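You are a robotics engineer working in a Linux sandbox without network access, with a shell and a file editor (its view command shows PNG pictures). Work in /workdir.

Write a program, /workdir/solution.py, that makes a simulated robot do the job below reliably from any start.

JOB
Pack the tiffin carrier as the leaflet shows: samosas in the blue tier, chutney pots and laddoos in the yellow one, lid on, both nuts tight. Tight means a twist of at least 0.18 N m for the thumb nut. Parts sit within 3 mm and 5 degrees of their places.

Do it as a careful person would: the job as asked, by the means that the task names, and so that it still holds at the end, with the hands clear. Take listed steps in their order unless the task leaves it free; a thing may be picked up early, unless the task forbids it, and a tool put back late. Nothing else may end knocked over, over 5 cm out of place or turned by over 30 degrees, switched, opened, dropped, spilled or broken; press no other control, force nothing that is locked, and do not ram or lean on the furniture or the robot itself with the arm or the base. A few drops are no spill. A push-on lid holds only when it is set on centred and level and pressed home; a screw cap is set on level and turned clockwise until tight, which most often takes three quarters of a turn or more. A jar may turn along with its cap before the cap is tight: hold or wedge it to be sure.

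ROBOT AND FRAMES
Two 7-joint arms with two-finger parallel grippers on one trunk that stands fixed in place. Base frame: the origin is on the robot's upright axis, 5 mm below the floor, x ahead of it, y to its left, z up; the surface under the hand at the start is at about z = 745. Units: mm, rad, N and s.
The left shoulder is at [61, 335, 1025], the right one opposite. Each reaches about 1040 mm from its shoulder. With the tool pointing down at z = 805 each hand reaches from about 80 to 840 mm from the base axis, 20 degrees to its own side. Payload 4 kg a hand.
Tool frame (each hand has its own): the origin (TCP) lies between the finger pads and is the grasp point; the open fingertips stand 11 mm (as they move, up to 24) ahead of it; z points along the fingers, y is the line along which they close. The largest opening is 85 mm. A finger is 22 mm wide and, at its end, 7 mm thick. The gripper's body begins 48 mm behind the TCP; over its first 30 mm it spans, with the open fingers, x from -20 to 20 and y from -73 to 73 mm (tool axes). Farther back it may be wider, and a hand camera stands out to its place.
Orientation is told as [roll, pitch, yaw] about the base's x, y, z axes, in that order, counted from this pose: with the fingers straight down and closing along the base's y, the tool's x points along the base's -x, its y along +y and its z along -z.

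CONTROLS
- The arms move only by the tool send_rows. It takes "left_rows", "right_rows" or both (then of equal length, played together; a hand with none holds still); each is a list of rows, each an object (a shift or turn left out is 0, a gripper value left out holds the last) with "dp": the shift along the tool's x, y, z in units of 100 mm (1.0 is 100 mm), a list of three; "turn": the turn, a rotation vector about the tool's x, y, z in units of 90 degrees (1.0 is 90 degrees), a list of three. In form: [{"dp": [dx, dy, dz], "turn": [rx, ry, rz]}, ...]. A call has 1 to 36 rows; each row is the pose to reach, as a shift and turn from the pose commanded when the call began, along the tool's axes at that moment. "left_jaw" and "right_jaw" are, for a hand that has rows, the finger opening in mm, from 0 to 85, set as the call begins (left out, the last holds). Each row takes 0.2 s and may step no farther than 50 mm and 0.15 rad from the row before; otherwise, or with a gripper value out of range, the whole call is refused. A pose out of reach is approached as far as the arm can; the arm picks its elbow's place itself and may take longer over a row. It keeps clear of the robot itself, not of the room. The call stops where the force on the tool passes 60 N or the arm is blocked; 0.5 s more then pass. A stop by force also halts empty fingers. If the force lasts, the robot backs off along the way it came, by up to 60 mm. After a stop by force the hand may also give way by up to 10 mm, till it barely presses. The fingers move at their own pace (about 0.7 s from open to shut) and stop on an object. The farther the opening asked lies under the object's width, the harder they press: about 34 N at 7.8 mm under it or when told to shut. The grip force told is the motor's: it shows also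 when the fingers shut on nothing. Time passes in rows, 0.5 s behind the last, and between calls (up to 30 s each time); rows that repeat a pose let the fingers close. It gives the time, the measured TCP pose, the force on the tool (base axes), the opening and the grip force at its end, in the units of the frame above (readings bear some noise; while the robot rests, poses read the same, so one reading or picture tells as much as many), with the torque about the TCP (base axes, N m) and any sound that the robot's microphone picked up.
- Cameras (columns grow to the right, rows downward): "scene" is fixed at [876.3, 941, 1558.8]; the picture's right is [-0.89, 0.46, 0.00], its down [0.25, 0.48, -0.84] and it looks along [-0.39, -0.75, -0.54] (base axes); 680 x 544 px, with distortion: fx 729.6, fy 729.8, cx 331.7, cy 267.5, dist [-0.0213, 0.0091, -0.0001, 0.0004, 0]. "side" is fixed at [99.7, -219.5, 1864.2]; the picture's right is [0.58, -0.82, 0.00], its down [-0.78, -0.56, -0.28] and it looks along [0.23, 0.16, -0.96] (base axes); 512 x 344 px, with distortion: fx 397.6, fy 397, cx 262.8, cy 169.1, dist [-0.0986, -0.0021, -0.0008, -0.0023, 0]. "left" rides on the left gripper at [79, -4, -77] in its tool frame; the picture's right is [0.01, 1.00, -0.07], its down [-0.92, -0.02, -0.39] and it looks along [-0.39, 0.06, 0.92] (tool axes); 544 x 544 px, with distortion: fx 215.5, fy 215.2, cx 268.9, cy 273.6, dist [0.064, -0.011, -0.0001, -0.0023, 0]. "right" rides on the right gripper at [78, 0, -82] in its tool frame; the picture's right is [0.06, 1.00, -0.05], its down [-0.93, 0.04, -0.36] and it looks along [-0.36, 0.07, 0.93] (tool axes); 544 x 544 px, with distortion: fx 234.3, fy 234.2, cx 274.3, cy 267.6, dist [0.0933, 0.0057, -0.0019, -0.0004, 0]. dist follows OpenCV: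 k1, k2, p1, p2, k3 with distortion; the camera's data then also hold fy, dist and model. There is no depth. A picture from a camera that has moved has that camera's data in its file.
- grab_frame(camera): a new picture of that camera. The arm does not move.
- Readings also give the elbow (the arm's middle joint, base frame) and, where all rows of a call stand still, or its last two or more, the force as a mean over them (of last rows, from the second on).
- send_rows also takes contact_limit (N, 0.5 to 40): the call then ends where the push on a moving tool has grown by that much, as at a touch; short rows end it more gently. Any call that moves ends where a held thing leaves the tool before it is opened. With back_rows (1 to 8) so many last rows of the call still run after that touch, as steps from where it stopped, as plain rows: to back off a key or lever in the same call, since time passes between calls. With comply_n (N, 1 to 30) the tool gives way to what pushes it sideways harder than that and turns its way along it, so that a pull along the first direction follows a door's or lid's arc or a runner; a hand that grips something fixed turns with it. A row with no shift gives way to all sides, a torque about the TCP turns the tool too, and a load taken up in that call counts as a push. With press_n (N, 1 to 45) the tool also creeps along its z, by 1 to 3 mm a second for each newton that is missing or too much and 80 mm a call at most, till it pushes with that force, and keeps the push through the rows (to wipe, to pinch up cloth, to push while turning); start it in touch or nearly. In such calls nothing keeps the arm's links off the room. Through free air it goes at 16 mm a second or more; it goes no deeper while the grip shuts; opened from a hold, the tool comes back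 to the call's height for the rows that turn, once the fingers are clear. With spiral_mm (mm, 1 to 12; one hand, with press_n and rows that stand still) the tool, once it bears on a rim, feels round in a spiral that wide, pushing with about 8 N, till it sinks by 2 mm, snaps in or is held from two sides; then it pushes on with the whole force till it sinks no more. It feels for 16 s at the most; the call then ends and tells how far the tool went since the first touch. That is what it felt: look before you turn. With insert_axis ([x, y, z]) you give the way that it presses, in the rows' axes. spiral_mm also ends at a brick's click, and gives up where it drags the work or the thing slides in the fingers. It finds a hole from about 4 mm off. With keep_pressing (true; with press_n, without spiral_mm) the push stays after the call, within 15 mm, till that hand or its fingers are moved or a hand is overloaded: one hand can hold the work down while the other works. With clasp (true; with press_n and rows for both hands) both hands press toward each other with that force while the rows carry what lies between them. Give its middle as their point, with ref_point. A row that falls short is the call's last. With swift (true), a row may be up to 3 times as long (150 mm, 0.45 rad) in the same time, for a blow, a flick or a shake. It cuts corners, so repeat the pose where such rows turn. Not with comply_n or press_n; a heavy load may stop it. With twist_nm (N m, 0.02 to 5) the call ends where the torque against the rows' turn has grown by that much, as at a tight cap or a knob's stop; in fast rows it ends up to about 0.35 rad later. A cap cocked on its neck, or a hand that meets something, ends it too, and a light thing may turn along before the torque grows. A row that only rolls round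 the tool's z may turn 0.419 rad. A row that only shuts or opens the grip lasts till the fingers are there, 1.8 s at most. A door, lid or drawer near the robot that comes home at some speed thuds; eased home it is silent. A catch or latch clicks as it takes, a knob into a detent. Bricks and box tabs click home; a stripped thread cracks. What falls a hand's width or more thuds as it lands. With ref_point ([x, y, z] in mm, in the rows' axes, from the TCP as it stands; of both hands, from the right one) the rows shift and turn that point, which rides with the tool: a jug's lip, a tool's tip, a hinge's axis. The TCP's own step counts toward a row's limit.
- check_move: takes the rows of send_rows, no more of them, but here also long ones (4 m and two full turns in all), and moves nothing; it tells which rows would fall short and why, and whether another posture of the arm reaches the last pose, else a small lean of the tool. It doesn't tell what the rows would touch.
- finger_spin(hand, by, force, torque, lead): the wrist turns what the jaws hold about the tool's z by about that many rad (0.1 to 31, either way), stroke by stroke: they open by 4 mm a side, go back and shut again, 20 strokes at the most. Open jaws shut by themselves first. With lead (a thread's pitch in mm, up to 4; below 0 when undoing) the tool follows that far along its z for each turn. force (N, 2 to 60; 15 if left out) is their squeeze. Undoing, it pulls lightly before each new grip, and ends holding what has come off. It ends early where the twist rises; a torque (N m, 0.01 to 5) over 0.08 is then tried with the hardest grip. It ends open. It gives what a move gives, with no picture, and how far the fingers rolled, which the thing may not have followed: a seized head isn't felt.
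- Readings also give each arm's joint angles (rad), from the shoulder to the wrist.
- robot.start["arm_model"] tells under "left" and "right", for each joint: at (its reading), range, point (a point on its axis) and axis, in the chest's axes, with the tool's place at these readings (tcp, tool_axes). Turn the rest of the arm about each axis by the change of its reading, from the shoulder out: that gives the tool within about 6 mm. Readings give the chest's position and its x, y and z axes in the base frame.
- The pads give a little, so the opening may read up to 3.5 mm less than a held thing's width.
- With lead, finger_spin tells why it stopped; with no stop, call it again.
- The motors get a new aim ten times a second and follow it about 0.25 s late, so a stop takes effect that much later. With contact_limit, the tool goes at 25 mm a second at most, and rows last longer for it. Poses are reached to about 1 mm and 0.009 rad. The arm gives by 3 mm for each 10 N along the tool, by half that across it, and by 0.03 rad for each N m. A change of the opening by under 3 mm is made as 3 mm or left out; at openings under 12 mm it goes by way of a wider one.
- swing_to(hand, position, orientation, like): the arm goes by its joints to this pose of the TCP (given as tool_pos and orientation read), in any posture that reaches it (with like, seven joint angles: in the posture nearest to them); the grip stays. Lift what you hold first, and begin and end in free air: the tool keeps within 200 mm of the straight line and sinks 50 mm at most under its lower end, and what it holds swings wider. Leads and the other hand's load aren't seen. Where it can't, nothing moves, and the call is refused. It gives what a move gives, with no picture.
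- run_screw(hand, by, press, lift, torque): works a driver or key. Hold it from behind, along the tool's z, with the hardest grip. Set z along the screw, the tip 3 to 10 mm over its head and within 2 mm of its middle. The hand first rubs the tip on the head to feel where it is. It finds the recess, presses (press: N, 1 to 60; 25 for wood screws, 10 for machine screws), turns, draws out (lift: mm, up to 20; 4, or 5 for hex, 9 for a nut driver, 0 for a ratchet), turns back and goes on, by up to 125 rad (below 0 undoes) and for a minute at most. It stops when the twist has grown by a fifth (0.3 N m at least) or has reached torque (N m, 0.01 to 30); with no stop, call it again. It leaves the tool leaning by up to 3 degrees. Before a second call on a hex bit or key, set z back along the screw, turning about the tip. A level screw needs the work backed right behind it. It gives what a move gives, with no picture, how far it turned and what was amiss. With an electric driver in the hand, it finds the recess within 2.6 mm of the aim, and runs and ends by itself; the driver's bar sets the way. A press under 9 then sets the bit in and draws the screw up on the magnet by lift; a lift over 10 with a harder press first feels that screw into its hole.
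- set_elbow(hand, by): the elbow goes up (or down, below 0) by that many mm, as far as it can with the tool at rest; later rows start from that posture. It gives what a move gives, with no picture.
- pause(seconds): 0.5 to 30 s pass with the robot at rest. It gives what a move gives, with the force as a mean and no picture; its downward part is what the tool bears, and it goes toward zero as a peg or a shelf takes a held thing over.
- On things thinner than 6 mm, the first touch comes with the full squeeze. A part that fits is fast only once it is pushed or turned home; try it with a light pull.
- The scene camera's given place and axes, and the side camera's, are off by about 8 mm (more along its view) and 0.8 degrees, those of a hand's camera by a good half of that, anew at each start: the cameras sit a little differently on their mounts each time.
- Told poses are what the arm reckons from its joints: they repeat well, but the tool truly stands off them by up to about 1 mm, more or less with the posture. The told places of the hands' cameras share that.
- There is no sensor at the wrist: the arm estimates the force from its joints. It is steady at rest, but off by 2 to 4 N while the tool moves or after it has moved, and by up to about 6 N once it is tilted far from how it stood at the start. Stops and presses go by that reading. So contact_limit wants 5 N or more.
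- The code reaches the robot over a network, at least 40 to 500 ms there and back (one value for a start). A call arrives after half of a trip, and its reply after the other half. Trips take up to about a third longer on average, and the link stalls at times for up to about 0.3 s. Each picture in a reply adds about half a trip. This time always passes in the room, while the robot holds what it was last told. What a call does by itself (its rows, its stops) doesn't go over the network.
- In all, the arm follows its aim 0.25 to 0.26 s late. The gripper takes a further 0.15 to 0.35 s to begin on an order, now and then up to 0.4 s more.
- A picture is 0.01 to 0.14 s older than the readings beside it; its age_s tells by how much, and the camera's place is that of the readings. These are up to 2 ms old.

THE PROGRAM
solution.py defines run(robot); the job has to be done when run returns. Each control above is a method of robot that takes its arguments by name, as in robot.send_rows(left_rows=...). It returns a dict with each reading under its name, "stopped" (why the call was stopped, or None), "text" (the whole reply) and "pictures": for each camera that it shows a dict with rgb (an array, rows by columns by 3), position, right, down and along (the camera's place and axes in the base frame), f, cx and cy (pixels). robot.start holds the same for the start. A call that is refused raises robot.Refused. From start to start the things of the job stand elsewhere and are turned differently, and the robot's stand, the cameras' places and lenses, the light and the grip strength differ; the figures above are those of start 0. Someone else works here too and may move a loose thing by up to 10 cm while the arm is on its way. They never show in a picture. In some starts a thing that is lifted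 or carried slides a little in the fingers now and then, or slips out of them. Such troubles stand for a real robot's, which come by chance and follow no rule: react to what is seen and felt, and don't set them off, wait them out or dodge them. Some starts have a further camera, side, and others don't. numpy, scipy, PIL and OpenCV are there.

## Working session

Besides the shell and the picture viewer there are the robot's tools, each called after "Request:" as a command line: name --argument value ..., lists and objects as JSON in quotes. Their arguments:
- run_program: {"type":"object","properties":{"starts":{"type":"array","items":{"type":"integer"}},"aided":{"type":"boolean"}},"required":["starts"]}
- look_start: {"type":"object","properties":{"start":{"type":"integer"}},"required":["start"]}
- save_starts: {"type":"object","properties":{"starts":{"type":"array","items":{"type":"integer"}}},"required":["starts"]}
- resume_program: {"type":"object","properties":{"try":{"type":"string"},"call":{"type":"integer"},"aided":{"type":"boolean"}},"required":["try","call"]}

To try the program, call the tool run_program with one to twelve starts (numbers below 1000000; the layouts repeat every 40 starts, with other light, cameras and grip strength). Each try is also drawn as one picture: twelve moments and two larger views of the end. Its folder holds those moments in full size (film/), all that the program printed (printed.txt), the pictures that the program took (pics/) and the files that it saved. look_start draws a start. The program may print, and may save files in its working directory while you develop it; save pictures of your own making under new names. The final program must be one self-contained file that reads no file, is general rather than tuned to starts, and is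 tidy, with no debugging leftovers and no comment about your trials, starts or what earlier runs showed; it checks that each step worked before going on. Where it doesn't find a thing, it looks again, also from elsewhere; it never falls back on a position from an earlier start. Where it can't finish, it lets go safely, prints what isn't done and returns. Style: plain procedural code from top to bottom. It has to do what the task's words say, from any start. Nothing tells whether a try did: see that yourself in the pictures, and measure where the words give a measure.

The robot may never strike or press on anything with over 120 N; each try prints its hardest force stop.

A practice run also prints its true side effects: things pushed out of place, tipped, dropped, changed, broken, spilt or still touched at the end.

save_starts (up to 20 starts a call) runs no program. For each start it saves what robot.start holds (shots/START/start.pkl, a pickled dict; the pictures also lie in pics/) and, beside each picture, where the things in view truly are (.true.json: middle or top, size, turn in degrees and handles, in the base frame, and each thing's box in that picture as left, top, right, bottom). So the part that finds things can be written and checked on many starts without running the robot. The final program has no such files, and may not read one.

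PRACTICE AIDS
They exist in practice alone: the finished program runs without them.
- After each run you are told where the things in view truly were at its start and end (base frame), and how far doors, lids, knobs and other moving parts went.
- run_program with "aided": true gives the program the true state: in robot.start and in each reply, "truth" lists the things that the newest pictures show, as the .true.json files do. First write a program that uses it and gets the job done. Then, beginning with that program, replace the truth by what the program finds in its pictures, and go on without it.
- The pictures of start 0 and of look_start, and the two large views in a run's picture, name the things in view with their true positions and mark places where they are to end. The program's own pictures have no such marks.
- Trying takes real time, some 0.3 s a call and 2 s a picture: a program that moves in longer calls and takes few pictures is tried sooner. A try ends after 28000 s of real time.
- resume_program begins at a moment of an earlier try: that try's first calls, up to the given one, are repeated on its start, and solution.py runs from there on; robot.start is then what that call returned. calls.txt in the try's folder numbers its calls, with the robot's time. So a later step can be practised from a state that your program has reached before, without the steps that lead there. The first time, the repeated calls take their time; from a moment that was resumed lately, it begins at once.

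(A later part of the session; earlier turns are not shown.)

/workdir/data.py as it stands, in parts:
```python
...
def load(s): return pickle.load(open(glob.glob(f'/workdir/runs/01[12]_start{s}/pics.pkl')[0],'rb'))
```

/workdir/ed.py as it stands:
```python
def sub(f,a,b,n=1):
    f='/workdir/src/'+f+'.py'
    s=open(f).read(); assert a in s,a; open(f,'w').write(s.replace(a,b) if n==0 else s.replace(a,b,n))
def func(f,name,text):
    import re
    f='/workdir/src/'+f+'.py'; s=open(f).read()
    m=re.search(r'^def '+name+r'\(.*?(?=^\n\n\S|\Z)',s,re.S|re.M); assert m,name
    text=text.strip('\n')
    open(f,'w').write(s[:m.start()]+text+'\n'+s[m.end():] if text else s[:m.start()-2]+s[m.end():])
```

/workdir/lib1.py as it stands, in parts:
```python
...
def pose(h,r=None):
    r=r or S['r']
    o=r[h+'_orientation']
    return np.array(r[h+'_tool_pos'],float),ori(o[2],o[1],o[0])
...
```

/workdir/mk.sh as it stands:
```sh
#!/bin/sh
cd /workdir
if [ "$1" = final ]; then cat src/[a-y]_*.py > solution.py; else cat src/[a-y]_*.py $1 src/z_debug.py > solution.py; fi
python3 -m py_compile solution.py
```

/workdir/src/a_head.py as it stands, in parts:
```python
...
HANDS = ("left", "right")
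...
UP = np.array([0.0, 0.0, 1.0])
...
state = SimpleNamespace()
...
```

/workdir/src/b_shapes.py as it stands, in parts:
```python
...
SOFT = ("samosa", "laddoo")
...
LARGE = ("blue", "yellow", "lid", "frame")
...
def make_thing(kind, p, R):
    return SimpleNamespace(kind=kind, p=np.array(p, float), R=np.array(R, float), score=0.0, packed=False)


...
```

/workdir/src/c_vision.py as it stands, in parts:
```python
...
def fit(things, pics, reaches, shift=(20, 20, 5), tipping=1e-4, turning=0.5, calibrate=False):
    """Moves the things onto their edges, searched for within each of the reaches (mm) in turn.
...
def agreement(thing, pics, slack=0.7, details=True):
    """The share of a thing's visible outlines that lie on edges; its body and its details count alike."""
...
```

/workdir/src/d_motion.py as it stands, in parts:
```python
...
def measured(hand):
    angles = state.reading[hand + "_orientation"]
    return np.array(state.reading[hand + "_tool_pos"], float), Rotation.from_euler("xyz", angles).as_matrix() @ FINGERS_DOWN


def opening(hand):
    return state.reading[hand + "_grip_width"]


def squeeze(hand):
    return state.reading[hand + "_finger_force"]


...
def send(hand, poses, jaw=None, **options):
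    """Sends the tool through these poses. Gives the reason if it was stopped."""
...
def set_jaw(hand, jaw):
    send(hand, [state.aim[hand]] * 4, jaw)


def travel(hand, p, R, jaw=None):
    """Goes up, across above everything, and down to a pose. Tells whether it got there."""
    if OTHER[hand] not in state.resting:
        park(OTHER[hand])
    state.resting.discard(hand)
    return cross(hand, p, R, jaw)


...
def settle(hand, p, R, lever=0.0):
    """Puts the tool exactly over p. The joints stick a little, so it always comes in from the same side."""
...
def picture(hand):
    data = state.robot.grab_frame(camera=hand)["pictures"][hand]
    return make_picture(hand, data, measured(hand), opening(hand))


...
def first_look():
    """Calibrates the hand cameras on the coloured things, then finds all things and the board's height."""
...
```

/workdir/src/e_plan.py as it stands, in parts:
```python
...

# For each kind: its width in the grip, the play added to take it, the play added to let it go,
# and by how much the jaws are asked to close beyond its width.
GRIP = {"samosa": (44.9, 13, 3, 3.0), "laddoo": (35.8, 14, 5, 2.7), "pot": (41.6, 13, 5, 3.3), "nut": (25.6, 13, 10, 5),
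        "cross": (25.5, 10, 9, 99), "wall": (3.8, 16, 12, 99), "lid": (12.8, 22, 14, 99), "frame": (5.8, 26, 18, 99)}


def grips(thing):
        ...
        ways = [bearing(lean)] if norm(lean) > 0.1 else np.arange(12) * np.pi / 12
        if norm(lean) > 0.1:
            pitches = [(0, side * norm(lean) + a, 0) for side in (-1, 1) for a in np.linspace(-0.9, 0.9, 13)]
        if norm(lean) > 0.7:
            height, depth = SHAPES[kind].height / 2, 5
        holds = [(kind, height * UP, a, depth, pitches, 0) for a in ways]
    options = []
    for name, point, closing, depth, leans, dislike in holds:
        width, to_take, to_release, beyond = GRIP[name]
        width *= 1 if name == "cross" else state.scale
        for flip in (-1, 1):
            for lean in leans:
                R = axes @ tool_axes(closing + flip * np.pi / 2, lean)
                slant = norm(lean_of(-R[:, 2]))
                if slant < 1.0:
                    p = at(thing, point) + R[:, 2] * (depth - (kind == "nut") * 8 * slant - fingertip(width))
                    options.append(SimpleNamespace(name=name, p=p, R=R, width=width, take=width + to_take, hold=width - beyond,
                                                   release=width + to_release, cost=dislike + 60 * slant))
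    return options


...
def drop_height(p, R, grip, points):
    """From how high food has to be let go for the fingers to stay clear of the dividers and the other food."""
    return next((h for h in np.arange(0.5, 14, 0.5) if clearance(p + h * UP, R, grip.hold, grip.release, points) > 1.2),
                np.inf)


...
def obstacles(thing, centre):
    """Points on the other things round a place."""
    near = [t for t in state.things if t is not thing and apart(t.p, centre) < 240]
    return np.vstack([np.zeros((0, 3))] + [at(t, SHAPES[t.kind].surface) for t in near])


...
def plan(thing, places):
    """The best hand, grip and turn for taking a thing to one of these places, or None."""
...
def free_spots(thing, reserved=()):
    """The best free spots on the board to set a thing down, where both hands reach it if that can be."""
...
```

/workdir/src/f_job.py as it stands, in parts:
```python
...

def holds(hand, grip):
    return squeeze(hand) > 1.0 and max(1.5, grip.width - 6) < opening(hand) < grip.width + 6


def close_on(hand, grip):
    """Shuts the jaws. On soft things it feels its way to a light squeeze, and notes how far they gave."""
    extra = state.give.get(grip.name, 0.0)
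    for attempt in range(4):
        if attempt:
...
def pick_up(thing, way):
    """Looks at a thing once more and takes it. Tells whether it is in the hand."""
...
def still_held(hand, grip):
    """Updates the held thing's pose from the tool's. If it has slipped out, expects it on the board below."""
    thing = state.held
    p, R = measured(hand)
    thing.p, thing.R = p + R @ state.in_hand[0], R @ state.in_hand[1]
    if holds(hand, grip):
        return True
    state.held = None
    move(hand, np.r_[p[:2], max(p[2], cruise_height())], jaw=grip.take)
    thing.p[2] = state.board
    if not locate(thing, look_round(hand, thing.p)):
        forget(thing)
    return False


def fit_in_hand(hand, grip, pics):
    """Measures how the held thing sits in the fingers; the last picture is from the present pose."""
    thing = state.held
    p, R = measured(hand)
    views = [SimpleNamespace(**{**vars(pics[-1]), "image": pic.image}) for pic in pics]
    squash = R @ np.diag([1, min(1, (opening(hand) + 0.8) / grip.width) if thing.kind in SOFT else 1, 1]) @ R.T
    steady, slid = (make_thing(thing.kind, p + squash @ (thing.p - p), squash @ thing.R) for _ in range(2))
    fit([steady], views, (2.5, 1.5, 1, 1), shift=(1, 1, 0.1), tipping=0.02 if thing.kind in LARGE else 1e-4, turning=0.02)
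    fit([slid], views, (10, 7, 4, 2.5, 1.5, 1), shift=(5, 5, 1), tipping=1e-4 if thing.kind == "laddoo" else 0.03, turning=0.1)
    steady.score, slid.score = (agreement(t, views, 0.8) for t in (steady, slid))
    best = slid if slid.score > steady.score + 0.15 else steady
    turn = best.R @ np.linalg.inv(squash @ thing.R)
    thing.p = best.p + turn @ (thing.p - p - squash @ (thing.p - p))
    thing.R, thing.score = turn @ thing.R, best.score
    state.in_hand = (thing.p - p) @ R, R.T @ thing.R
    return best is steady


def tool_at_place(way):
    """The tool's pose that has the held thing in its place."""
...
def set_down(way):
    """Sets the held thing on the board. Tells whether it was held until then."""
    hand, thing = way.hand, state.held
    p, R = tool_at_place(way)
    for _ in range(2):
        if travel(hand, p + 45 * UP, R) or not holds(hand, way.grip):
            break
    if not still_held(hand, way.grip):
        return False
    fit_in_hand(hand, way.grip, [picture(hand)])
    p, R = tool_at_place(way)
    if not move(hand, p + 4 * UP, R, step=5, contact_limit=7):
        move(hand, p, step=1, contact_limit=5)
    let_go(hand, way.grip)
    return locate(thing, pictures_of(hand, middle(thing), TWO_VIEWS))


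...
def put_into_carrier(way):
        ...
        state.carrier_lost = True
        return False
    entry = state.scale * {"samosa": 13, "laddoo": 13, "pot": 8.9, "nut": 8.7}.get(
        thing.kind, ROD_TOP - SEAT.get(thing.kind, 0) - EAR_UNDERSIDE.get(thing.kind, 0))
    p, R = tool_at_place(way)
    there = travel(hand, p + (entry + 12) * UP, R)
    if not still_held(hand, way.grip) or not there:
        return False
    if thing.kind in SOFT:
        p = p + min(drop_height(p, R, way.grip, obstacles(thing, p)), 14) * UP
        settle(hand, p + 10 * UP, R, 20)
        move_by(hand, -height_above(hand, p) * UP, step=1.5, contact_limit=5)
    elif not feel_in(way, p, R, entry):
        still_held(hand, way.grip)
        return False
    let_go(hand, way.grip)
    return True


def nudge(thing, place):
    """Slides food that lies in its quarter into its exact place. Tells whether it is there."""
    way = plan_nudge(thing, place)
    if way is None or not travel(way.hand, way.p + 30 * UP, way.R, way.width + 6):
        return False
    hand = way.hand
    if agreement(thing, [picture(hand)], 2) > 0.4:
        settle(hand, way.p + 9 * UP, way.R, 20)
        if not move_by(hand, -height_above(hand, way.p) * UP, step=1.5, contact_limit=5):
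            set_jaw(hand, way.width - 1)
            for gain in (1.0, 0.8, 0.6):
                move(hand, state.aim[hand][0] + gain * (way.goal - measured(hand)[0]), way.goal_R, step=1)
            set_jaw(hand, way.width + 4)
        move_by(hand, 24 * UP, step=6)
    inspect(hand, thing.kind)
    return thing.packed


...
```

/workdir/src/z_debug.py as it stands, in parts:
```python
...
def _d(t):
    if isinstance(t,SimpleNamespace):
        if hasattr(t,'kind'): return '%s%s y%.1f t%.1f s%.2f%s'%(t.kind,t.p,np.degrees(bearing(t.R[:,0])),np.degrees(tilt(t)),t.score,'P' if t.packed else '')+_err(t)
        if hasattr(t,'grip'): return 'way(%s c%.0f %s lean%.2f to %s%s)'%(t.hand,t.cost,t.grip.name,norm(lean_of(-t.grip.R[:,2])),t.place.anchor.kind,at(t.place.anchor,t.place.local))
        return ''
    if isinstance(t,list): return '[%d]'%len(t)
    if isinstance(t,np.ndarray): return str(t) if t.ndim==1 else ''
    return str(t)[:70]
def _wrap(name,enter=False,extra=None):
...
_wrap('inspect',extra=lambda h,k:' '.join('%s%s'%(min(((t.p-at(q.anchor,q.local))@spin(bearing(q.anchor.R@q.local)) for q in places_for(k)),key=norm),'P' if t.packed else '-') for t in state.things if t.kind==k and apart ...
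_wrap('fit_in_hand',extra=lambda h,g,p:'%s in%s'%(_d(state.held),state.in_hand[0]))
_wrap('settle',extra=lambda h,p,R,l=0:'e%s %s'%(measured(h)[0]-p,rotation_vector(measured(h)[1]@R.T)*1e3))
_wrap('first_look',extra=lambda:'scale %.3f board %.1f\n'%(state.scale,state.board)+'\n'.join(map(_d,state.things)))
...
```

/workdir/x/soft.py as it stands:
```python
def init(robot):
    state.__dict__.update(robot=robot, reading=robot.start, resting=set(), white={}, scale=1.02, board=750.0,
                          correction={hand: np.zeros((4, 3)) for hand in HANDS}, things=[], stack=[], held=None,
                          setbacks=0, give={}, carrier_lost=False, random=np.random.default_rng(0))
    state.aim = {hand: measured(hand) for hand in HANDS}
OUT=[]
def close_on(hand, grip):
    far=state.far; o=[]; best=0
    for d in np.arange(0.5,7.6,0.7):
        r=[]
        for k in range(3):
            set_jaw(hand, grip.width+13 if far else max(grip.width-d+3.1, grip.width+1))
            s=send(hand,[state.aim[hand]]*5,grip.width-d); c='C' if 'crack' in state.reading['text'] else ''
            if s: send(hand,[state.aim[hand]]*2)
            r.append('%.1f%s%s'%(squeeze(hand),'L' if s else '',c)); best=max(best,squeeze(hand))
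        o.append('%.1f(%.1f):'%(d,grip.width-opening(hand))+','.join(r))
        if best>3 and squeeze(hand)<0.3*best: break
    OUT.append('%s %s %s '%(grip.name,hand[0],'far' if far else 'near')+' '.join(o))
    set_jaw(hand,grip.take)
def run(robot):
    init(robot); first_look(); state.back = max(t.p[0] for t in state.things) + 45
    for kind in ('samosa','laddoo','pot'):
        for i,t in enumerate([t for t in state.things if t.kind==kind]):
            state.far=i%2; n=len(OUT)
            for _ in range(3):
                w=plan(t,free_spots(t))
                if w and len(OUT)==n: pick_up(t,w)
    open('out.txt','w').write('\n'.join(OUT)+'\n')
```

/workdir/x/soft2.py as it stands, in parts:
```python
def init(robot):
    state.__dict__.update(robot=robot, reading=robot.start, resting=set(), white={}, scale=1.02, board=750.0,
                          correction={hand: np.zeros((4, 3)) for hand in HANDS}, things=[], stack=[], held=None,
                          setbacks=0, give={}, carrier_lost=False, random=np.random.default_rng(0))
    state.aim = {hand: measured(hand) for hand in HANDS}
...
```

```bash
cd /workdir; python3 - <<'E'
s=open('x/soft.py').read()
a=s.index('def close_on'); b=s.index('def run')
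s=s[:a]+'''def close_on(hand, grip):
    o=[]; bad=0
    for d in np.arange(0.6,3.4,0.3):
        for rows in (1,5):
            send(hand,[state.aim[hand]],grip.width+3); r=[]
            for k in range(2):
                s=send(hand,[state.aim[hand]]*(rows if k==0 else 1),grip.width-d if k==0 else None)
                r.append((grip.width-opening(hand),squeeze(hand),bool(s)))
            o.append((d,rows,r)); bad+=r[0][2] or r[1][2] or r[1][1]>17
        if bad>=2 or (bad and squeeze(hand)<.3) or (d>2.3 and squeeze(hand)<.2): break
    OUT.append((grip.name,hand[0],o))
    set_jaw(hand,grip.take)
_wr=within_reach
def within_reach(hand,p,R): return hand!=state.banned and _wr(hand,p,R)
def run(robot):
    init(robot); F=[]
    for h in HANDS: set_jaw(h,0); set_jaw(h,0); F.append(squeeze(h))
    first_look(); state.back = max(t.p[0] for t in state.things) + 45
    for kind in ('samosa','laddoo','pot','nut'):
        ts=sorted([t for t in state.things if t.kind==kind],key=lambda t:t.p[1])
        for i,t in enumerate([ts[0],ts[-1]]):
            n=len(OUT)
            for k in range(4):
                state.banned=HANDS[i] if k<2 else None
                w=plan(t,free_spots(t)) if len(OUT)==n else None
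                if w: pick_up(t,w)
    pickle.dump((F,state.scale,OUT),open('out.pkl','wb'))
'''
open('x/soft3.py','w').write(s)
E
./mk.sh x/soft3.py; cat > x/show3.py <<'E'
import pickle,glob,sys
for f in sorted(glob.glob('/workdir/runs/%s*/out.pkl'%sys.argv[1])):
    F,sc,O=pickle.load(open(f,'rb')); print(f.split('/')[-2],F,round(sc,3))
    for n,h,o in O:
        print(' ',n[:3],h,' '.join(('|' if rows==1 else '')+('%.0f>'%r[0][1] if abs(r[0][1]-r[1][1])>2.5 else '')+('%.1f' if r[1][1]<9.9 else '%.0f')%r[1][1]+('L' if r[0][2] or r[1][2] else '') for d,rows,r in o).replace(' |','|').replace('0.','.'))
E
```

```text
(no output)
```

Request:
run_program --starts '[0,7,9,12,41]' --aided true

```text
start 0: the program ran to its end; ended at 635 s after 461 calls; force stops 0; side effects: none; picture: runs/018_start0/film.png
truly, at the start (base frame, mm): tiffin frame middle [513.0, -122.0, 806.0], turned -82.0 degrees; blue tier middle [537.0, -426.0, 772.0], turned -41.0 degrees; yellow tier middle [366.0, -422.0, 772.0], turned 84.0 degrees; samosa middle [333.0, 4.0, 763.0], turned -77.0 degrees; samosa middle [344.0, -71.0, 763.0], turned -90.0 degrees; samosa middle [323.0, 114.0, 763.0], turned -137.0 degrees; samosa middle [339.0, -248.0, 763.0], turned -57.0 degrees; chutney pot middle [416.0, 216.0, 768.0], turned 120.0 degrees; laddoo middle [334.0, 292.0, 760.0], turned -80.0 degrees; chutney pot middle [316.0, 178.0, 768.0], turned -73.0 degrees; laddoo middle [611.0, -20.0, 768.0], turned 145.0 degrees; tiffin lid middle [548.0, 97.0, 772.0], turned -47.0 degrees; thumb nut middle [411.0, -9.0, 760.0], turned 142.0 degrees; thumb nut middle [371.0, -181.0, 760.0], turned -52.0 degrees; grey pastry board middle [461.0, -151.0, 749.0], turned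 -89.0 degrees; tiffin carrier leaflet middle [795.0, -168.0, 889.0], turned -90.0 degrees
truly, at the end (base frame, mm): tiffin frame middle [513.0, -122.0, 806.0], turned -82.0 degrees; blue tier middle [537.0, -426.0, 772.0], turned -41.0 degrees; yellow tier middle [366.0, -422.0, 772.0], turned 84.0 degrees; samosa middle [333.0, 4.0, 763.0], turned -77.0 degrees; samosa middle [344.0, -71.0, 763.0], turned -90.0 degrees; samosa middle [324.0, 114.0, 763.0], turned -137.0 degrees; samosa middle [340.0, -248.0, 763.0], turned -57.0 degrees; chutney pot middle [416.0, 216.0, 768.0], turned 120.0 degrees; laddoo middle [335.0, 292.0, 760.0], turned -80.0 degrees; chutney pot middle [316.0, 178.0, 768.0], turned -73.0 degrees; laddoo middle [613.0, -21.0, 768.0], turned 144.0 degrees; tiffin lid middle [548.0, 97.0, 772.0], turned -47.0 degrees; thumb nut middle [411.0, -9.0, 760.0], turned 142.0 degrees; thumb nut middle [371.0, -181.0, 760.0], turned -54.0 degrees; grey pastry board middle [461.0, -151.0, 749.0], turned -89.0 degrees; tiffin carrier leaflet middle [795.0, -168.0, 889.0], turned -90.0 degrees
cpu 25 {'pick_up!': 8}

start 7: the program ran to its end; ended at 795 s after 486 calls; force stops 0; side effects: tiffin pot broken; tiffin pot broken; picture: runs/018_start7/film.png
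truly, at the start (base frame, mm): tiffin frame middle [525.0, -53.0, 796.0], turned -71.0 degrees; blue tier middle [401.0, -359.0, 763.0], turned -14.0 degrees; yellow tier middle [582.0, -308.0, 763.0], turned 145.0 degrees; samosa middle [398.0, 48.0, 753.0], turned -158.0 degrees; samosa middle [336.0, -96.0, 753.0], turned -69.0 degrees; samosa middle [402.0, -115.0, 753.0], turned -102.0 degrees; samosa middle [335.0, -185.0, 753.0], turned 50.0 degrees; chutney pot middle [303.0, 190.0, 759.0], turned 72.0 degrees; laddoo middle [330.0, 121.0, 758.0], turned -66.0 degrees; chutney pot middle [322.0, -43.0, 759.0], turned -121.0 degrees; laddoo middle [419.0, 229.0, 758.0], turned -107.0 degrees; tiffin lid middle [577.0, 184.0, 762.0], turned -170.0 degrees; thumb nut middle [296.0, 259.0, 750.0], turned 4.0 degrees; thumb nut middle [632.0, 10.0, 750.0], turned 97.0 degrees; grey pastry board middle [477.0, -72.0, 739.0], turned -84.0 degrees
truly, at the end (base frame, mm): tiffin frame middle [525.0, -53.0, 796.0], turned -71.0 degrees; blue tier middle [401.0, -359.0, 763.0], turned -14.0 degrees; yellow tier middle [582.0, -308.0, 763.0], turned 145.0 degrees; samosa middle [401.0, 49.0, 753.0], turned -158.0 degrees; samosa middle [336.0, -96.0, 753.0], turned -69.0 degrees; samosa middle [402.0, -115.0, 753.0], turned -102.0 degrees; samosa middle [334.0, -186.0, 753.0], turned 49.0 degrees; chutney pot middle [303.0, 190.0, 759.0], turned 71.0 degrees; laddoo middle [329.0, 120.0, 758.0], turned -65.0 degrees; chutney pot middle [322.0, -42.0, 759.0], turned -121.0 degrees; laddoo middle [419.0, 229.0, 758.0], turned -107.0 degrees; tiffin lid middle [577.0, 184.0, 762.0], turned -170.0 degrees; thumb nut middle [296.0, 259.0, 750.0], turned 4.0 degrees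; thumb nut middle [632.0, 10.0, 750.0], turned 97.0 degrees; grey pastry board middle [477.0, -72.0, 739.0], turned -84.0 degrees
cpu 26 {'pick_up!': 9}

start 9: the program ran to its end; ended at 739 s after 511 calls; force stops 0; side effects: tiffin samosa broken; picture: runs/018_start9/film.png
truly, at the start (base frame, mm): tiffin frame middle [421.0, -118.0, 797.0], turned -106.0 degrees; blue tier middle [289.0, -413.0, 765.0], turned -79.0 degrees; yellow tier middle [556.0, -421.0, 765.0], turned 82.0 degrees; samosa middle [299.0, -45.0, 755.0], turned 19.0 degrees; samosa middle [551.0, -3.0, 755.0], turned 131.0 degrees; samosa middle [236.0, -133.0, 755.0], turned 95.0 degrees; samosa middle [266.0, -224.0, 755.0], turned -159.0 degrees; chutney pot middle [296.0, 86.0, 761.0], turned -101.0 degrees; laddoo middle [341.0, 249.0, 760.0], turned -145.0 degrees; chutney pot middle [261.0, 13.0, 761.0], turned 139.0 degrees; laddoo middle [268.0, 282.0, 760.0], turned -69.0 degrees; tiffin lid middle [489.0, 203.0, 764.0], turned 90.0 degrees; thumb nut middle [551.0, -251.0, 752.0], turned 45.0 degrees; thumb nut middle [370.0, -237.0, 752.0], turned 83.0 degrees; grey pastry board middle [390.0, -105.0, 741.0], turned -88.0 degrees; tiffin carrier leaflet middle [750.0, -91.0, 877.0], turned -87.0 degrees
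truly, at the end (base frame, mm): tiffin frame middle [421.0, -118.0, 797.0], turned -106.0 degrees; blue tier middle [289.0, -413.0, 765.0], turned -79.0 degrees; yellow tier middle [556.0, -421.0, 765.0], turned 82.0 degrees; samosa middle [299.0, -45.0, 755.0], turned 19.0 degrees; samosa middle [551.0, -3.0, 755.0], turned 131.0 degrees; samosa middle [236.0, -133.0, 755.0], turned 95.0 degrees; samosa middle [265.0, -225.0, 755.0], turned -159.0 degrees; chutney pot middle [296.0, 85.0, 761.0], turned -101.0 degrees; laddoo middle [341.0, 249.0, 760.0], turned -143.0 degrees; chutney pot middle [260.0, 13.0, 761.0], turned 138.0 degrees; laddoo middle [267.0, 282.0, 760.0], turned -69.0 degrees; tiffin lid middle [489.0, 203.0, 764.0], turned 90.0 degrees; thumb nut middle [551.0, -251.0, 752.0], turned 46.0 degrees; thumb nut middle [369.0, -237.0, 752.0], turned 84.0 degrees; grey pastry board middle [390.0, -105.0, 741.0], turned -88.0 degrees; tiffin carrier leaflet middle [750.0, -91.0, 877.0], turned -87.0 degrees
cpu 28 {'pick_up!': 10}

start 12: the program ran to its end; ended at 882 s after 544 calls; force stops 0; side effects: none; picture: runs/018_start12/film.png
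truly, at the start (base frame, mm): tiffin frame middle [490.0, -196.0, 809.0], turned -82.0 degrees; blue tier middle [338.0, -438.0, 775.0], turned 68.0 degrees; yellow tier middle [551.0, 113.0, 775.0], turned 38.0 degrees; samosa middle [342.0, -37.0, 766.0], turned -87.0 degrees; samosa middle [335.0, -111.0, 766.0], turned 5.0 degrees; samosa middle [324.0, -209.0, 766.0], turned 35.0 degrees; samosa middle [332.0, -306.0, 766.0], turned -172.0 degrees; chutney pot middle [337.0, 52.0, 771.0], turned -11.0 degrees; laddoo middle [341.0, 258.0, 763.0], turned -53.0 degrees; chutney pot middle [353.0, 112.0, 771.0], turned -48.0 degrees; laddoo middle [423.0, 133.0, 771.0], turned -28.0 degrees; tiffin lid middle [619.0, -494.0, 775.0], turned 9.0 degrees; thumb nut middle [275.0, -109.0, 762.0], turned -53.0 degrees; thumb nut middle [639.0, -120.0, 755.0], turned 142.0 degrees; grey pastry board middle [446.0, -177.0, 751.0], turned -89.0 degrees
truly, at the end (base frame, mm): tiffin frame middle [490.0, -196.0, 809.0], turned -82.0 degrees; blue tier middle [338.0, -438.0, 775.0], turned 68.0 degrees; yellow tier middle [551.0, 113.0, 775.0], turned 38.0 degrees; samosa middle [341.0, -37.0, 766.0], turned -87.0 degrees; samosa middle [335.0, -111.0, 766.0], turned 5.0 degrees; samosa middle [324.0, -209.0, 766.0], turned 35.0 degrees; samosa middle [331.0, -307.0, 766.0], turned -172.0 degrees; chutney pot middle [336.0, 52.0, 771.0], turned -10.0 degrees; laddoo middle [340.0, 258.0, 763.0], turned -54.0 degrees; chutney pot middle [353.0, 112.0, 771.0], turned -47.0 degrees; laddoo middle [423.0, 133.0, 771.0], turned -27.0 degrees; tiffin lid middle [619.0, -494.0, 775.0], turned 9.0 degrees; thumb nut middle [274.0, -107.0, 762.0], turned -52.0 degrees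; thumb nut middle [638.0, -119.0, 755.0], turned 141.0 degrees; grey pastry board middle [446.0, -177.0, 751.0], turned -89.0 degrees
cpu 26 {'pick_up!': 11}

start 41: the program ran to its end; ended at 580 s after 418 calls; force stops 0; side effects: tiffin samosa broken; tiffin pot broken; tiffin pot broken; picture: runs/018_start41/film.png
truly, at the start (base frame, mm): tiffin frame middle [645.0, -99.0, 811.0], turned -85.0 degrees; blue tier middle [700.0, -450.0, 777.0], turned -176.0 degrees; yellow tier middle [670.0, 224.0, 777.0], turned -4.0 degrees; samosa middle [466.0, 78.0, 767.0], turned -121.0 degrees; samosa middle [487.0, -37.0, 767.0], turned -140.0 degrees; samosa middle [471.0, -124.0, 767.0], turned 28.0 degrees; samosa middle [470.0, -216.0, 767.0], turned -141.0 degrees; chutney pot middle [554.0, 135.0, 772.0], turned -83.0 degrees; laddoo middle [526.0, 326.0, 765.0], turned 171.0 degrees; chutney pot middle [431.0, 180.0, 772.0], turned -36.0 degrees; laddoo middle [428.0, 276.0, 772.0], turned -144.0 degrees; tiffin lid middle [478.0, -338.0, 776.0], turned -159.0 degrees; thumb nut middle [527.0, 48.0, 763.0], turned 72.0 degrees; thumb nut middle [751.0, -81.0, 763.0], turned -89.0 degrees; grey pastry board middle [591.0, -88.0, 752.0], turned -90.0 degrees
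truly, at the end (base frame, mm): tiffin frame middle [645.0, -99.0, 811.0], turned -85.0 degrees; blue tier middle [700.0, -450.0, 777.0], turned -176.0 degrees; yellow tier middle [670.0, 224.0, 777.0], turned -4.0 degrees; samosa middle [466.0, 79.0, 767.0], turned -121.0 degrees; samosa middle [487.0, -37.0, 767.0], turned -140.0 degrees; samosa middle [471.0, -124.0, 767.0], turned 28.0 degrees; samosa middle [468.0, -216.0, 767.0], turned -141.0 degrees; chutney pot middle [555.0, 134.0, 772.0], turned -83.0 degrees; laddoo middle [527.0, 326.0, 765.0], turned 173.0 degrees; chutney pot middle [431.0, 180.0, 772.0], turned -37.0 degrees; laddoo middle [501.0, 243.0, 772.0], turned -143.0 degrees; tiffin lid middle [478.0, -338.0, 776.0], turned -159.0 degrees; thumb nut middle [528.0, 49.0, 763.0], turned 74.0 degrees; thumb nut middle [751.0, -83.0, 763.0], turned -89.0 degrees; grey pastry board middle [591.0, -88.0, 752.0], turned -90.0 degrees; tiffin carrier leaflet middle [939.0, 24.0, 872.0], turned -76.0 degrees
cpu 27 {'pick_up!': 9, 'locate!': 1}
```

```bash
cd /workdir; python3 x/show3.py 018
```

```text
018_start0 [27.1, 25.6] 0.999
  sam r |.1 .1|1.5 1.1|1.9 1.3|1.8 1.4|2.2 2.7|3.3 3.0|3.0 2.9|3.4 3.6|4.4L 3.6|5.6 4.2
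  sam l |.7 .6|1.1 1.1|1.8 1.1|2.5 2.0L|1.9 3.1L
  lad r |.9 .5|1.4 1.1|1.5 1.4|2.3 .9L|1.5 1.7|4.5 4.4|2.8 2.0L
  lad l |.6 .7|.3 .1|1.3 .3|2.3 1.3|2.2 .1L
  pot l |.9 .5|1.0 .2|1.7 1.2|1.5 2.6|3.2 3.4|3.7 3.2|3.1 3.5|5.6 3.5|5.7 6.9|7.7 7.0
  pot l |.7 .1|.2 .1|1.9 .8|1.8 3.2|3.6 3.4|3.5 3.5|12>4.6 3.3|5.8 4.1|5.6 6.5|6.4 6.8
  nut r |.4 .0|.0 .1|2.1 .5|2.2 2.9|3.7 3.0|33 33
  nut l |.9 .5|3.1 .3|2.5 3.6|21>33 33
018_start12 [33.9, 33.6] 1.029
  sam r |.1 .2|.0 1.2|.8 .8|1.4 1.5|2.3 3.0|18>.1L 1.2|1.5 1.3|2.3 2.8|3.9 4.0|3.4 4.3
  sam l |.6 .3|1.3 .6|1.9 1.8|2.5 1.2|2.8 3.0|3.7 .8L|2.2 1.3|2.8 9>2.2L
  lad r |.1 .1|.5 .3|.0 .0|.0 .1|1.1 .4|2.4 .8|2.5 1.3|2.3 3.2|3.5 3.9|3.8 3.9
  lad l |.2 .3|.1 .2|1.6 1.2|.6 1.9|1.2 2.4|5.7 6.5|3.2 3.7|3.6 4.2|4.0 4.0|3.6 4.2
  pot r |.1 .0|.1 .1|2.1 .8|2.3 1.0|3.2 3.5|3.6 4.1|3.9 4.4|4.3 4.5|7.2 4.6|7.4 9.3
  pot l |.0 .1|1.8 1.1|3.4 .9|2.6 3.4|3.6 4.1|4.2 4.1|4.5 4.5|6.1 5.5|6.7 9.3|10 10
  nut r |.1 .0|.2 .0|3.3 3.8|3.8 3.8|17>20 20
  nut l |.1 .1|2.6 .8|3.2 4.1|3.5 4.3|20 40
018_start41 [74.9, 74.5] 1.043
  sam r |1.3 .7|.7 .3|2.3 1.3|3.9 2.3|4.2 3.0|4.6 8.6|5.3 8.9|5.6 7.0|8.0 9.7|9.4 12
  sam l |.1 .0|1.6 1.5|.4 3.2|3.2 2.3|4.8 .0L
  lad l |.8 .6|.4 .3|.5 .1|1.2 .9|1.0 1.1|1.5 .8|6.7 2.5|7.6 3.5|7.5 3.1|7.8 5.6
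  pot r |.5 .8|.0 .0|.0 .1|1.7 1.6|10 2.9|1.9 3.5|10 10|6.7 .1L
  pot l |.9 1.1|.9 1.1|.5 2.5|1.9 1.2|3.0 9.2|.1L .0
  nut r |4.9 .8|7.3 1.8|7.4 8.3|35>2.2L 7.9L
  nut l |.0 .1|.2 .0|.2 .0|5.8 2.0|7.2 8.3|9.5 10|24 25
018_start7 [28.4, 27.7] 1.013
  sam r |.9 1.0|1.8 1.0|1.8 1.1|2.2 1.3L|2.8 2.6|3.6 3.3|3.1 3.8|4.2 1>4.7L
  sam l |.1 .1|1.5 1.0|1.9 1.1|2.3 3.0|3.7 3.3|3.6 3.2|27>4.0L 3.5|6.1 4.4|5.9 4.7|5.6 6.7
  lad r |.6 1.0|1.9 1.3|1.8 1.0|1.9 1.2|2.8L 3.1|3.6 3.6|3.6 3.3|13>1.6L 4.3L
  lad l |1.2 .9|.1 1.9|1.0 1.8|2.5 1.8L|2.7 3.0|2.8 3.6|3.9 3.6|4.3 4.0|7.4 4.7|5.6 6.5
  pot r |.0 .0|.0 .0|1.1 .4|.3 .3|1.8 1.1|1.6 .2L
  pot l |.3 .3|.5 .2|1.3 1.2|1.9 1.6|1.8 1.8L|.1L .1
  nut r |1.3 .3|.0 .0|2.8 3.7|3.4 3.4|33 34
  nut l |.1 .2|.0 .0|.1 .0|.0 .1|.2 .1|.0 .1|.1 .1
018_start9 [77.1, 57.5] 0.98
  sam r |.6 .8|1.4 1.7|1.3 .6|2.2 2.0|7.0 3.4|2.6 7.6|3.2 8.4|10 4.6|5.7 11|4.9 6.5
  sam l |1.0 .4|.1 .0|.8 2.3|1.2 .8|2.3 2.0|3.5 2.9|4.3 2.9|4.4 4.5|5.2 .0L
  lad l |.1 .0|.1 .0|2.0 1.8|1.4 3.6|2.1 1.6|4.0 3.3|6.2 15|6.9 7.6|8.9 9.7|9.8 10
  lad l |.1 .1|2.6 2.4|1.7 4.4|2.4 5.4|7.3 5.9L|7.9 0>9.5L
  pot r |.5 .0|.1 .0|2.8 2.1|4.6 3.0|6.0 17|7.1 5.8L|8.0 1>5.3L
  pot l |.0 .4|.1 .1|3.0 1.7|1.2 1.0|4.3 2.2|6.0 3.9|6.5 7.8|8.0 9.3|9.2 9.1|9.6 9.5
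  nut r |2.3 1.2|.6 .3|.1 .1|6.0 1.8|8.1 9.6|52>1.8L 10L
  nut r |.1 .0|.1 .3|5.2 .8|7.3 8.8|9.0 9.2|23>1.6L 24
```

```bash
cd /workdir; python3 - <<'E'
from ed import *
sub('e_plan','''# For each kind: its width in the grip, the play added to take it, the play added to let it go,
# and by how much the jaws are asked to close beyond its width.
GRIP = {"samosa": (44.9, 13, 3, 3.0), "laddoo": (35.8, 14, 5, 2.7), "pot": (41.6, 13, 5, 3.3), "nut": (25.6, 13, 10, 5),
        "cross": (25.5, 10, 9, 99), "wall": (3.8, 16, 12, 99), "lid": (12.8, 22, 14, 99), "frame": (5.8, 26, 18, 99)}
''','''# For each grip: the width between the fingers, the play added to take hold and the play added to let go.
GRIP = {"samosa": (44.2, 13, 3), "laddoo": (35.1, 14, 4), "pot": (40.7, 13, 4), "nut": (24.7, 13, 10),
        "cross": (25.5, 10, 9), "wall": (3.8, 16, 12), "lid": (12.8, 22, 14), "frame": (5.8, 26, 18)}
''')
sub('e_plan','to_release, beyond = GRIP','to_release = GRIP')
sub('e_plan',''' hold=width - beyond,
''','''
''')
sub('e_plan','grip.hold, grip.release','grip.width, grip.release')
sub('b_shapes','SMALL =','DELICATE = SOFT + ("pot",)\nSMALL =')
func('f_job','holds','''
def holds(hand, grip):
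    """Whether the thing is in the hand: a firm grip is felt, a light one is checked in a picture."""
    if grip.name not in DELICATE:
        return squeeze(hand) > 3 and max(1.5, grip.width - 6) < opening(hand) < grip.width + 6
    fit_in_hand(hand, [picture(hand)])
    return state.held.score > 0.4
''')
func('f_job','close_on','''
def close_gently(hand, width, steps):
    """Closes a little farther with each of the steps (mm under the width) until the fingers just bear.

    Asked for a millimetre less than a thing's width, the jaws would press hard enough to crush it.
    """
    for number, step in enumerate(steps):
        set_jaw(hand, width - step + 3.4)
        set_jaw(hand, width - step)
        forces = []
        for _ in range(3):
            send(hand, [state.aim[hand]])
            forces.append(squeeze(hand))
        if np.mean(forces) > max(0.9 - 0.3 * number, 0.35):
            return True
    return False


def close_on(hand, grip):
    """Shuts the jaws, as hard as the thing bears. Tells whether they met it."""
    if grip.name in DELICATE:
        return close_gently(hand, grip.width, np.arange(0.35, 2, 0.25))
    set_jaw(hand, grip.width - 4 if grip.name == "nut" else 0)
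    return holds(hand, grip)
''')
sub('f_job','''    close_on(hand, grip)
    if holds(hand, grip):''','''    if close_on(hand, grip):''')
sub('f_job','give={}, ','')
sub('d_motion','''    send(hand, [state.aim[hand]] * 4, jaw)''','''    aim = state.aim[hand]
    if send(hand, [aim] * 5, jaw):
        send(hand, [aim] * 3)''')
func('f_job','fit_in_hand','''
def fit_in_hand(hand, pics):
    """Measures how the held thing sits in the fingers; the last picture is from the present pose."""
    thing = state.held
    p, R = follow_hand(hand)
    views = [SimpleNamespace(**{**vars(pics[-1]), "image": pic.image}) for pic in pics]
    steady, slid = (make_thing(thing.kind, thing.p, thing.R) for _ in range(2))
    fit([steady], views, (2.5, 1.5, 1, 1), shift=(1, 1, 0.1), tipping=0.02 if thing.kind in LARGE else 1e-4, turning=0.02)
    fit([slid], views, (10, 7, 4, 2.5, 1.5, 1), shift=(5, 5, 1), tipping=1e-4 if thing.kind == "laddoo" else 0.03, turning=0.1)
    steady.score, slid.score = (agreement(t, views, 0.8) for t in (steady, slid))
    best = slid if slid.score > steady.score + 0.15 else steady
    thing.p, thing.R, thing.score = best.p, best.R, best.score
    state.in_hand = (thing.p - p) @ R, R.T @ thing.R
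    return best is steady


def follow_hand(hand):
    """Updates the held thing's pose from the tool's, which it gives."""
    p, R = measured(hand)
    state.held.p, state.held.R = p + R @ state.in_hand[0], R @ state.in_hand[1]
    return p, R
''')
sub('f_job','fit_in_hand(hand, way.grip, ','fit_in_hand(hand, ',0)
sub('f_job','''    """Updates the held thing's pose from the tool's. If it has slipped out, expects it on the board below."""
    thing = state.held
    p, R = measured(hand)
    thing.p, thing.R = p + R @ state.in_hand[0], R @ state.in_hand[1]
''','''    """Whether the thing is still in the hand. If it has slipped out, looks for it on the board below."""
    thing = state.held
    p, R = follow_hand(hand)
''')
sub('f_job','''    thing = state.held
    p, R = measured(hand)
    thing.p, thing.R = p + R @ state.in_hand[0], R @ state.in_hand[1]
    state.held = None
''','''    p, R = follow_hand(hand)
    state.held = None
''')
sub('f_job','''    for _ in range(2):
        if travel(hand, p + 45 * UP, R) or not holds(hand, way.grip):
            break
''','''    if not travel(hand, p + 45 * UP, R) and holds(hand, way.grip):
        travel(hand, p + 45 * UP, R)
''')
sub('f_job','''    if thing.kind in SOFT:
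        p = p + min(drop_height(p, R, way.grip, obstacles(thing, p)), 14) * UP
        settle(hand, p + 10 * UP, R, 20)
''','''    p, R = tool_at_place(way)
    if thing.kind in DELICATE:
        p = p + min(drop_height(p, R, way.grip, obstacles(thing, p)), 14) * UP
        settle(hand, p + 11 * UP, R, 20)
''')
sub('f_job','''            set_jaw(hand, way.width - 1)
''','''            close_gently(hand, way.width, np.arange(0, 8, 0.6))
''')
sub('f_job','set_jaw(hand, way.width + 4)','set_jaw(hand, opening(hand) + 4)')
sub('z_debug',"lambda h,g,p:'%s in","lambda h,p:'%s in")
sub('z_debug',"_wrap('settle'","_wrap('close_gently',extra=lambda h,w,s:'%.2f %.1f'%(w-_T['jaw'],squeeze(h)))\n_wrap('settle'")
sub('z_debug',"                tail=r","                _T['jaw']=k.get(h+'_jaw',_T.get('jaw')); tail=r")
sub('z_debug',"return str(t) if t.ndim==1 else ''","return str(t) if t.shape==(3,) else ''")
E
./mk.sh
```

```text
(no output)
```

Request:
run_program --starts '[1,7,9]' --aided true

```text
start 1: the program ran to its end; ended at 1279 s after 864 calls; force stops 0; side effects: none; picture: runs/019_start1/film.png
truly, at the start (base frame, mm): tiffin frame middle [645.0, -99.0, 811.0], turned -85.0 degrees; blue tier middle [700.0, -450.0, 777.0], turned -176.0 degrees; yellow tier middle [670.0, 224.0, 777.0], turned -4.0 degrees; samosa middle [466.0, 78.0, 767.0], turned -121.0 degrees; samosa middle [487.0, -37.0, 767.0], turned -140.0 degrees; samosa middle [471.0, -124.0, 767.0], turned 28.0 degrees; samosa middle [470.0, -216.0, 767.0], turned -141.0 degrees; chutney pot middle [554.0, 135.0, 772.0], turned -83.0 degrees; laddoo middle [526.0, 326.0, 765.0], turned 171.0 degrees; chutney pot middle [431.0, 180.0, 772.0], turned -36.0 degrees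; laddoo middle [428.0, 276.0, 772.0], turned -144.0 degrees; tiffin lid middle [478.0, -338.0, 776.0], turned -159.0 degrees; thumb nut middle [527.0, 48.0, 763.0], turned 72.0 degrees; thumb nut middle [751.0, -81.0, 763.0], turned -89.0 degrees; grey pastry board middle [591.0, -88.0, 752.0], turned -90.0 degrees
truly, at the end (base frame, mm): tiffin frame middle [583.0, -36.0, 811.0], turned -87.0 degrees; blue tier middle [582.0, -36.0, 785.0], turned -87.0 degrees; yellow tier middle [583.0, -37.0, 826.0], turned -87.0 degrees; samosa middle [613.0, -9.0, 779.0], turned -161.0 degrees; samosa middle [548.0, -12.0, 779.0], turned 168.0 degrees; samosa middle [609.0, -70.0, 779.0], turned 107.0 degrees; samosa middle [551.0, -63.0, 779.0], turned 16.0 degrees; chutney pot middle [549.0, -6.0, 825.0], turned 38.0 degrees; laddoo middle [553.0, -68.0, 825.0], turned 127.0 degrees; chutney pot middle [617.0, -67.0, 826.0], turned -64.0 degrees; laddoo middle [612.0, -5.0, 825.0], turned -147.0 degrees; tiffin lid middle [582.0, -36.0, 867.0], turned -88.0 degrees; thumb nut middle [578.0, 53.0, 867.0], turned -18.0 degrees; thumb nut middle [587.0, -126.0, 867.0], turned 18.0 degrees
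cpu 33 {'set_down': 6, 'settle': 42, 'close_gently!': 1, 'pick_up!': 6, 'feel_in!': 2, 'put_into_carrier!': 2}

start 7: the program ran to its end; ended at 892 s after 523 calls; force stops 0; side effects: none; picture: runs/019_start7/film.png
truly, at the start (base frame, mm): tiffin frame middle [525.0, -53.0, 796.0], turned -71.0 degrees; blue tier middle [401.0, -359.0, 763.0], turned -14.0 degrees; yellow tier middle [582.0, -308.0, 763.0], turned 145.0 degrees; samosa middle [398.0, 48.0, 753.0], turned -158.0 degrees; samosa middle [336.0, -96.0, 753.0], turned -69.0 degrees; samosa middle [402.0, -115.0, 753.0], turned -102.0 degrees; samosa middle [335.0, -185.0, 753.0], turned 50.0 degrees; chutney pot middle [303.0, 190.0, 759.0], turned 72.0 degrees; laddoo middle [330.0, 121.0, 758.0], turned -66.0 degrees; chutney pot middle [322.0, -43.0, 759.0], turned -121.0 degrees; laddoo middle [419.0, 229.0, 758.0], turned -107.0 degrees; tiffin lid middle [577.0, 184.0, 762.0], turned -170.0 degrees; thumb nut middle [296.0, 259.0, 750.0], turned 4.0 degrees; thumb nut middle [632.0, 10.0, 750.0], turned 97.0 degrees; grey pastry board middle [477.0, -72.0, 739.0], turned -84.0 degrees
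truly, at the end (base frame, mm): tiffin frame middle [525.0, -52.0, 796.0], turned -72.0 degrees; blue tier middle [525.0, -52.0, 771.0], turned -72.0 degrees; yellow tier middle [526.0, -52.0, 811.0], turned 108.0 degrees; samosa middle [482.0, -30.0, 765.0], turned 65.0 degrees; samosa middle [538.0, -15.0, 765.0], turned 94.0 degrees; samosa middle [503.0, -94.0, 765.0], turned 152.0 degrees; samosa middle [561.0, -67.0, 765.0], turned 6.0 degrees; chutney pot middle [487.0, -32.0, 810.0], turned 105.0 degrees; laddoo middle [506.0, -91.0, 810.0], turned -112.0 degrees; chutney pot middle [566.0, -72.0, 810.0], turned -152.0 degrees; laddoo middle [546.0, -13.0, 810.0], turned -99.0 degrees; tiffin lid middle [525.0, -52.0, 851.0], turned 108.0 degrees; thumb nut middle [498.0, 30.0, 850.0], turned 2.0 degrees; thumb nut middle [552.0, -135.0, 850.0], turned 102.0 degrees
cpu 29 {'settle': 14, 'pick_up!': 1}

start 9: the program ran to its end; ended at 955 s after 602 calls; force stops 0; side effects: none; picture: runs/019_start9/film.png
truly, at the start (base frame, mm): tiffin frame middle [421.0, -118.0, 797.0], turned -106.0 degrees; blue tier middle [289.0, -413.0, 765.0], turned -79.0 degrees; yellow tier middle [556.0, -421.0, 765.0], turned 82.0 degrees; samosa middle [299.0, -45.0, 755.0], turned 19.0 degrees; samosa middle [551.0, -3.0, 755.0], turned 131.0 degrees; samosa middle [236.0, -133.0, 755.0], turned 95.0 degrees; samosa middle [266.0, -224.0, 755.0], turned -159.0 degrees; chutney pot middle [296.0, 86.0, 761.0], turned -101.0 degrees; laddoo middle [341.0, 249.0, 760.0], turned -145.0 degrees; chutney pot middle [261.0, 13.0, 761.0], turned 139.0 degrees; laddoo middle [268.0, 282.0, 760.0], turned -69.0 degrees; tiffin lid middle [489.0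, 203.0, 764.0], turned 90.0 degrees; thumb nut middle [551.0, -251.0, 752.0], turned 45.0 degrees; thumb nut middle [370.0, -237.0, 752.0], turned 83.0 degrees; grey pastry board middle [390.0, -105.0, 741.0], turned -88.0 degrees; tiffin carrier leaflet middle [750.0, -91.0, 877.0], turned -87.0 degrees
truly, at the end (base frame, mm): tiffin frame middle [422.0, -117.0, 797.0], turned -107.0 degrees; blue tier middle [421.0, -116.0, 772.0], turned -107.0 degrees; yellow tier middle [422.0, -116.0, 811.0], turned 73.0 degrees; samosa middle [442.0, -148.0, 766.0], turned -29.0 degrees; samosa middle [399.0, -86.0, 766.0], turned 150.0 degrees; samosa middle [380.0, -140.0, 766.0], turned 119.0 degrees; samosa middle [456.0, -102.0, 766.0], turned 176.0 degrees; chutney pot middle [401.0, -79.0, 810.0], turned -105.0 degrees; laddoo middle [459.0, -96.0, 810.0], turned 134.0 degrees; chutney pot middle [442.0, -154.0, 810.0], turned 166.0 degrees; laddoo middle [384.0, -136.0, 810.0], turned -112.0 degrees; tiffin lid middle [422.0, -117.0, 849.0], turned 73.0 degrees; thumb nut middle [397.0, -197.0, 848.0], turned 45.0 degrees; thumb nut middle [446.0, -36.0, 848.0], turned 134.0 degrees; grey pastry board middle [390.0, -105.0, 741.0], turned -88.0 degrees
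cpu 33 {'locate!': 2, 'look_round': 1, 'pick_up!': 8, 'settle': 14, 'fit_in_hand!': 1, 'set_down': 3}
```

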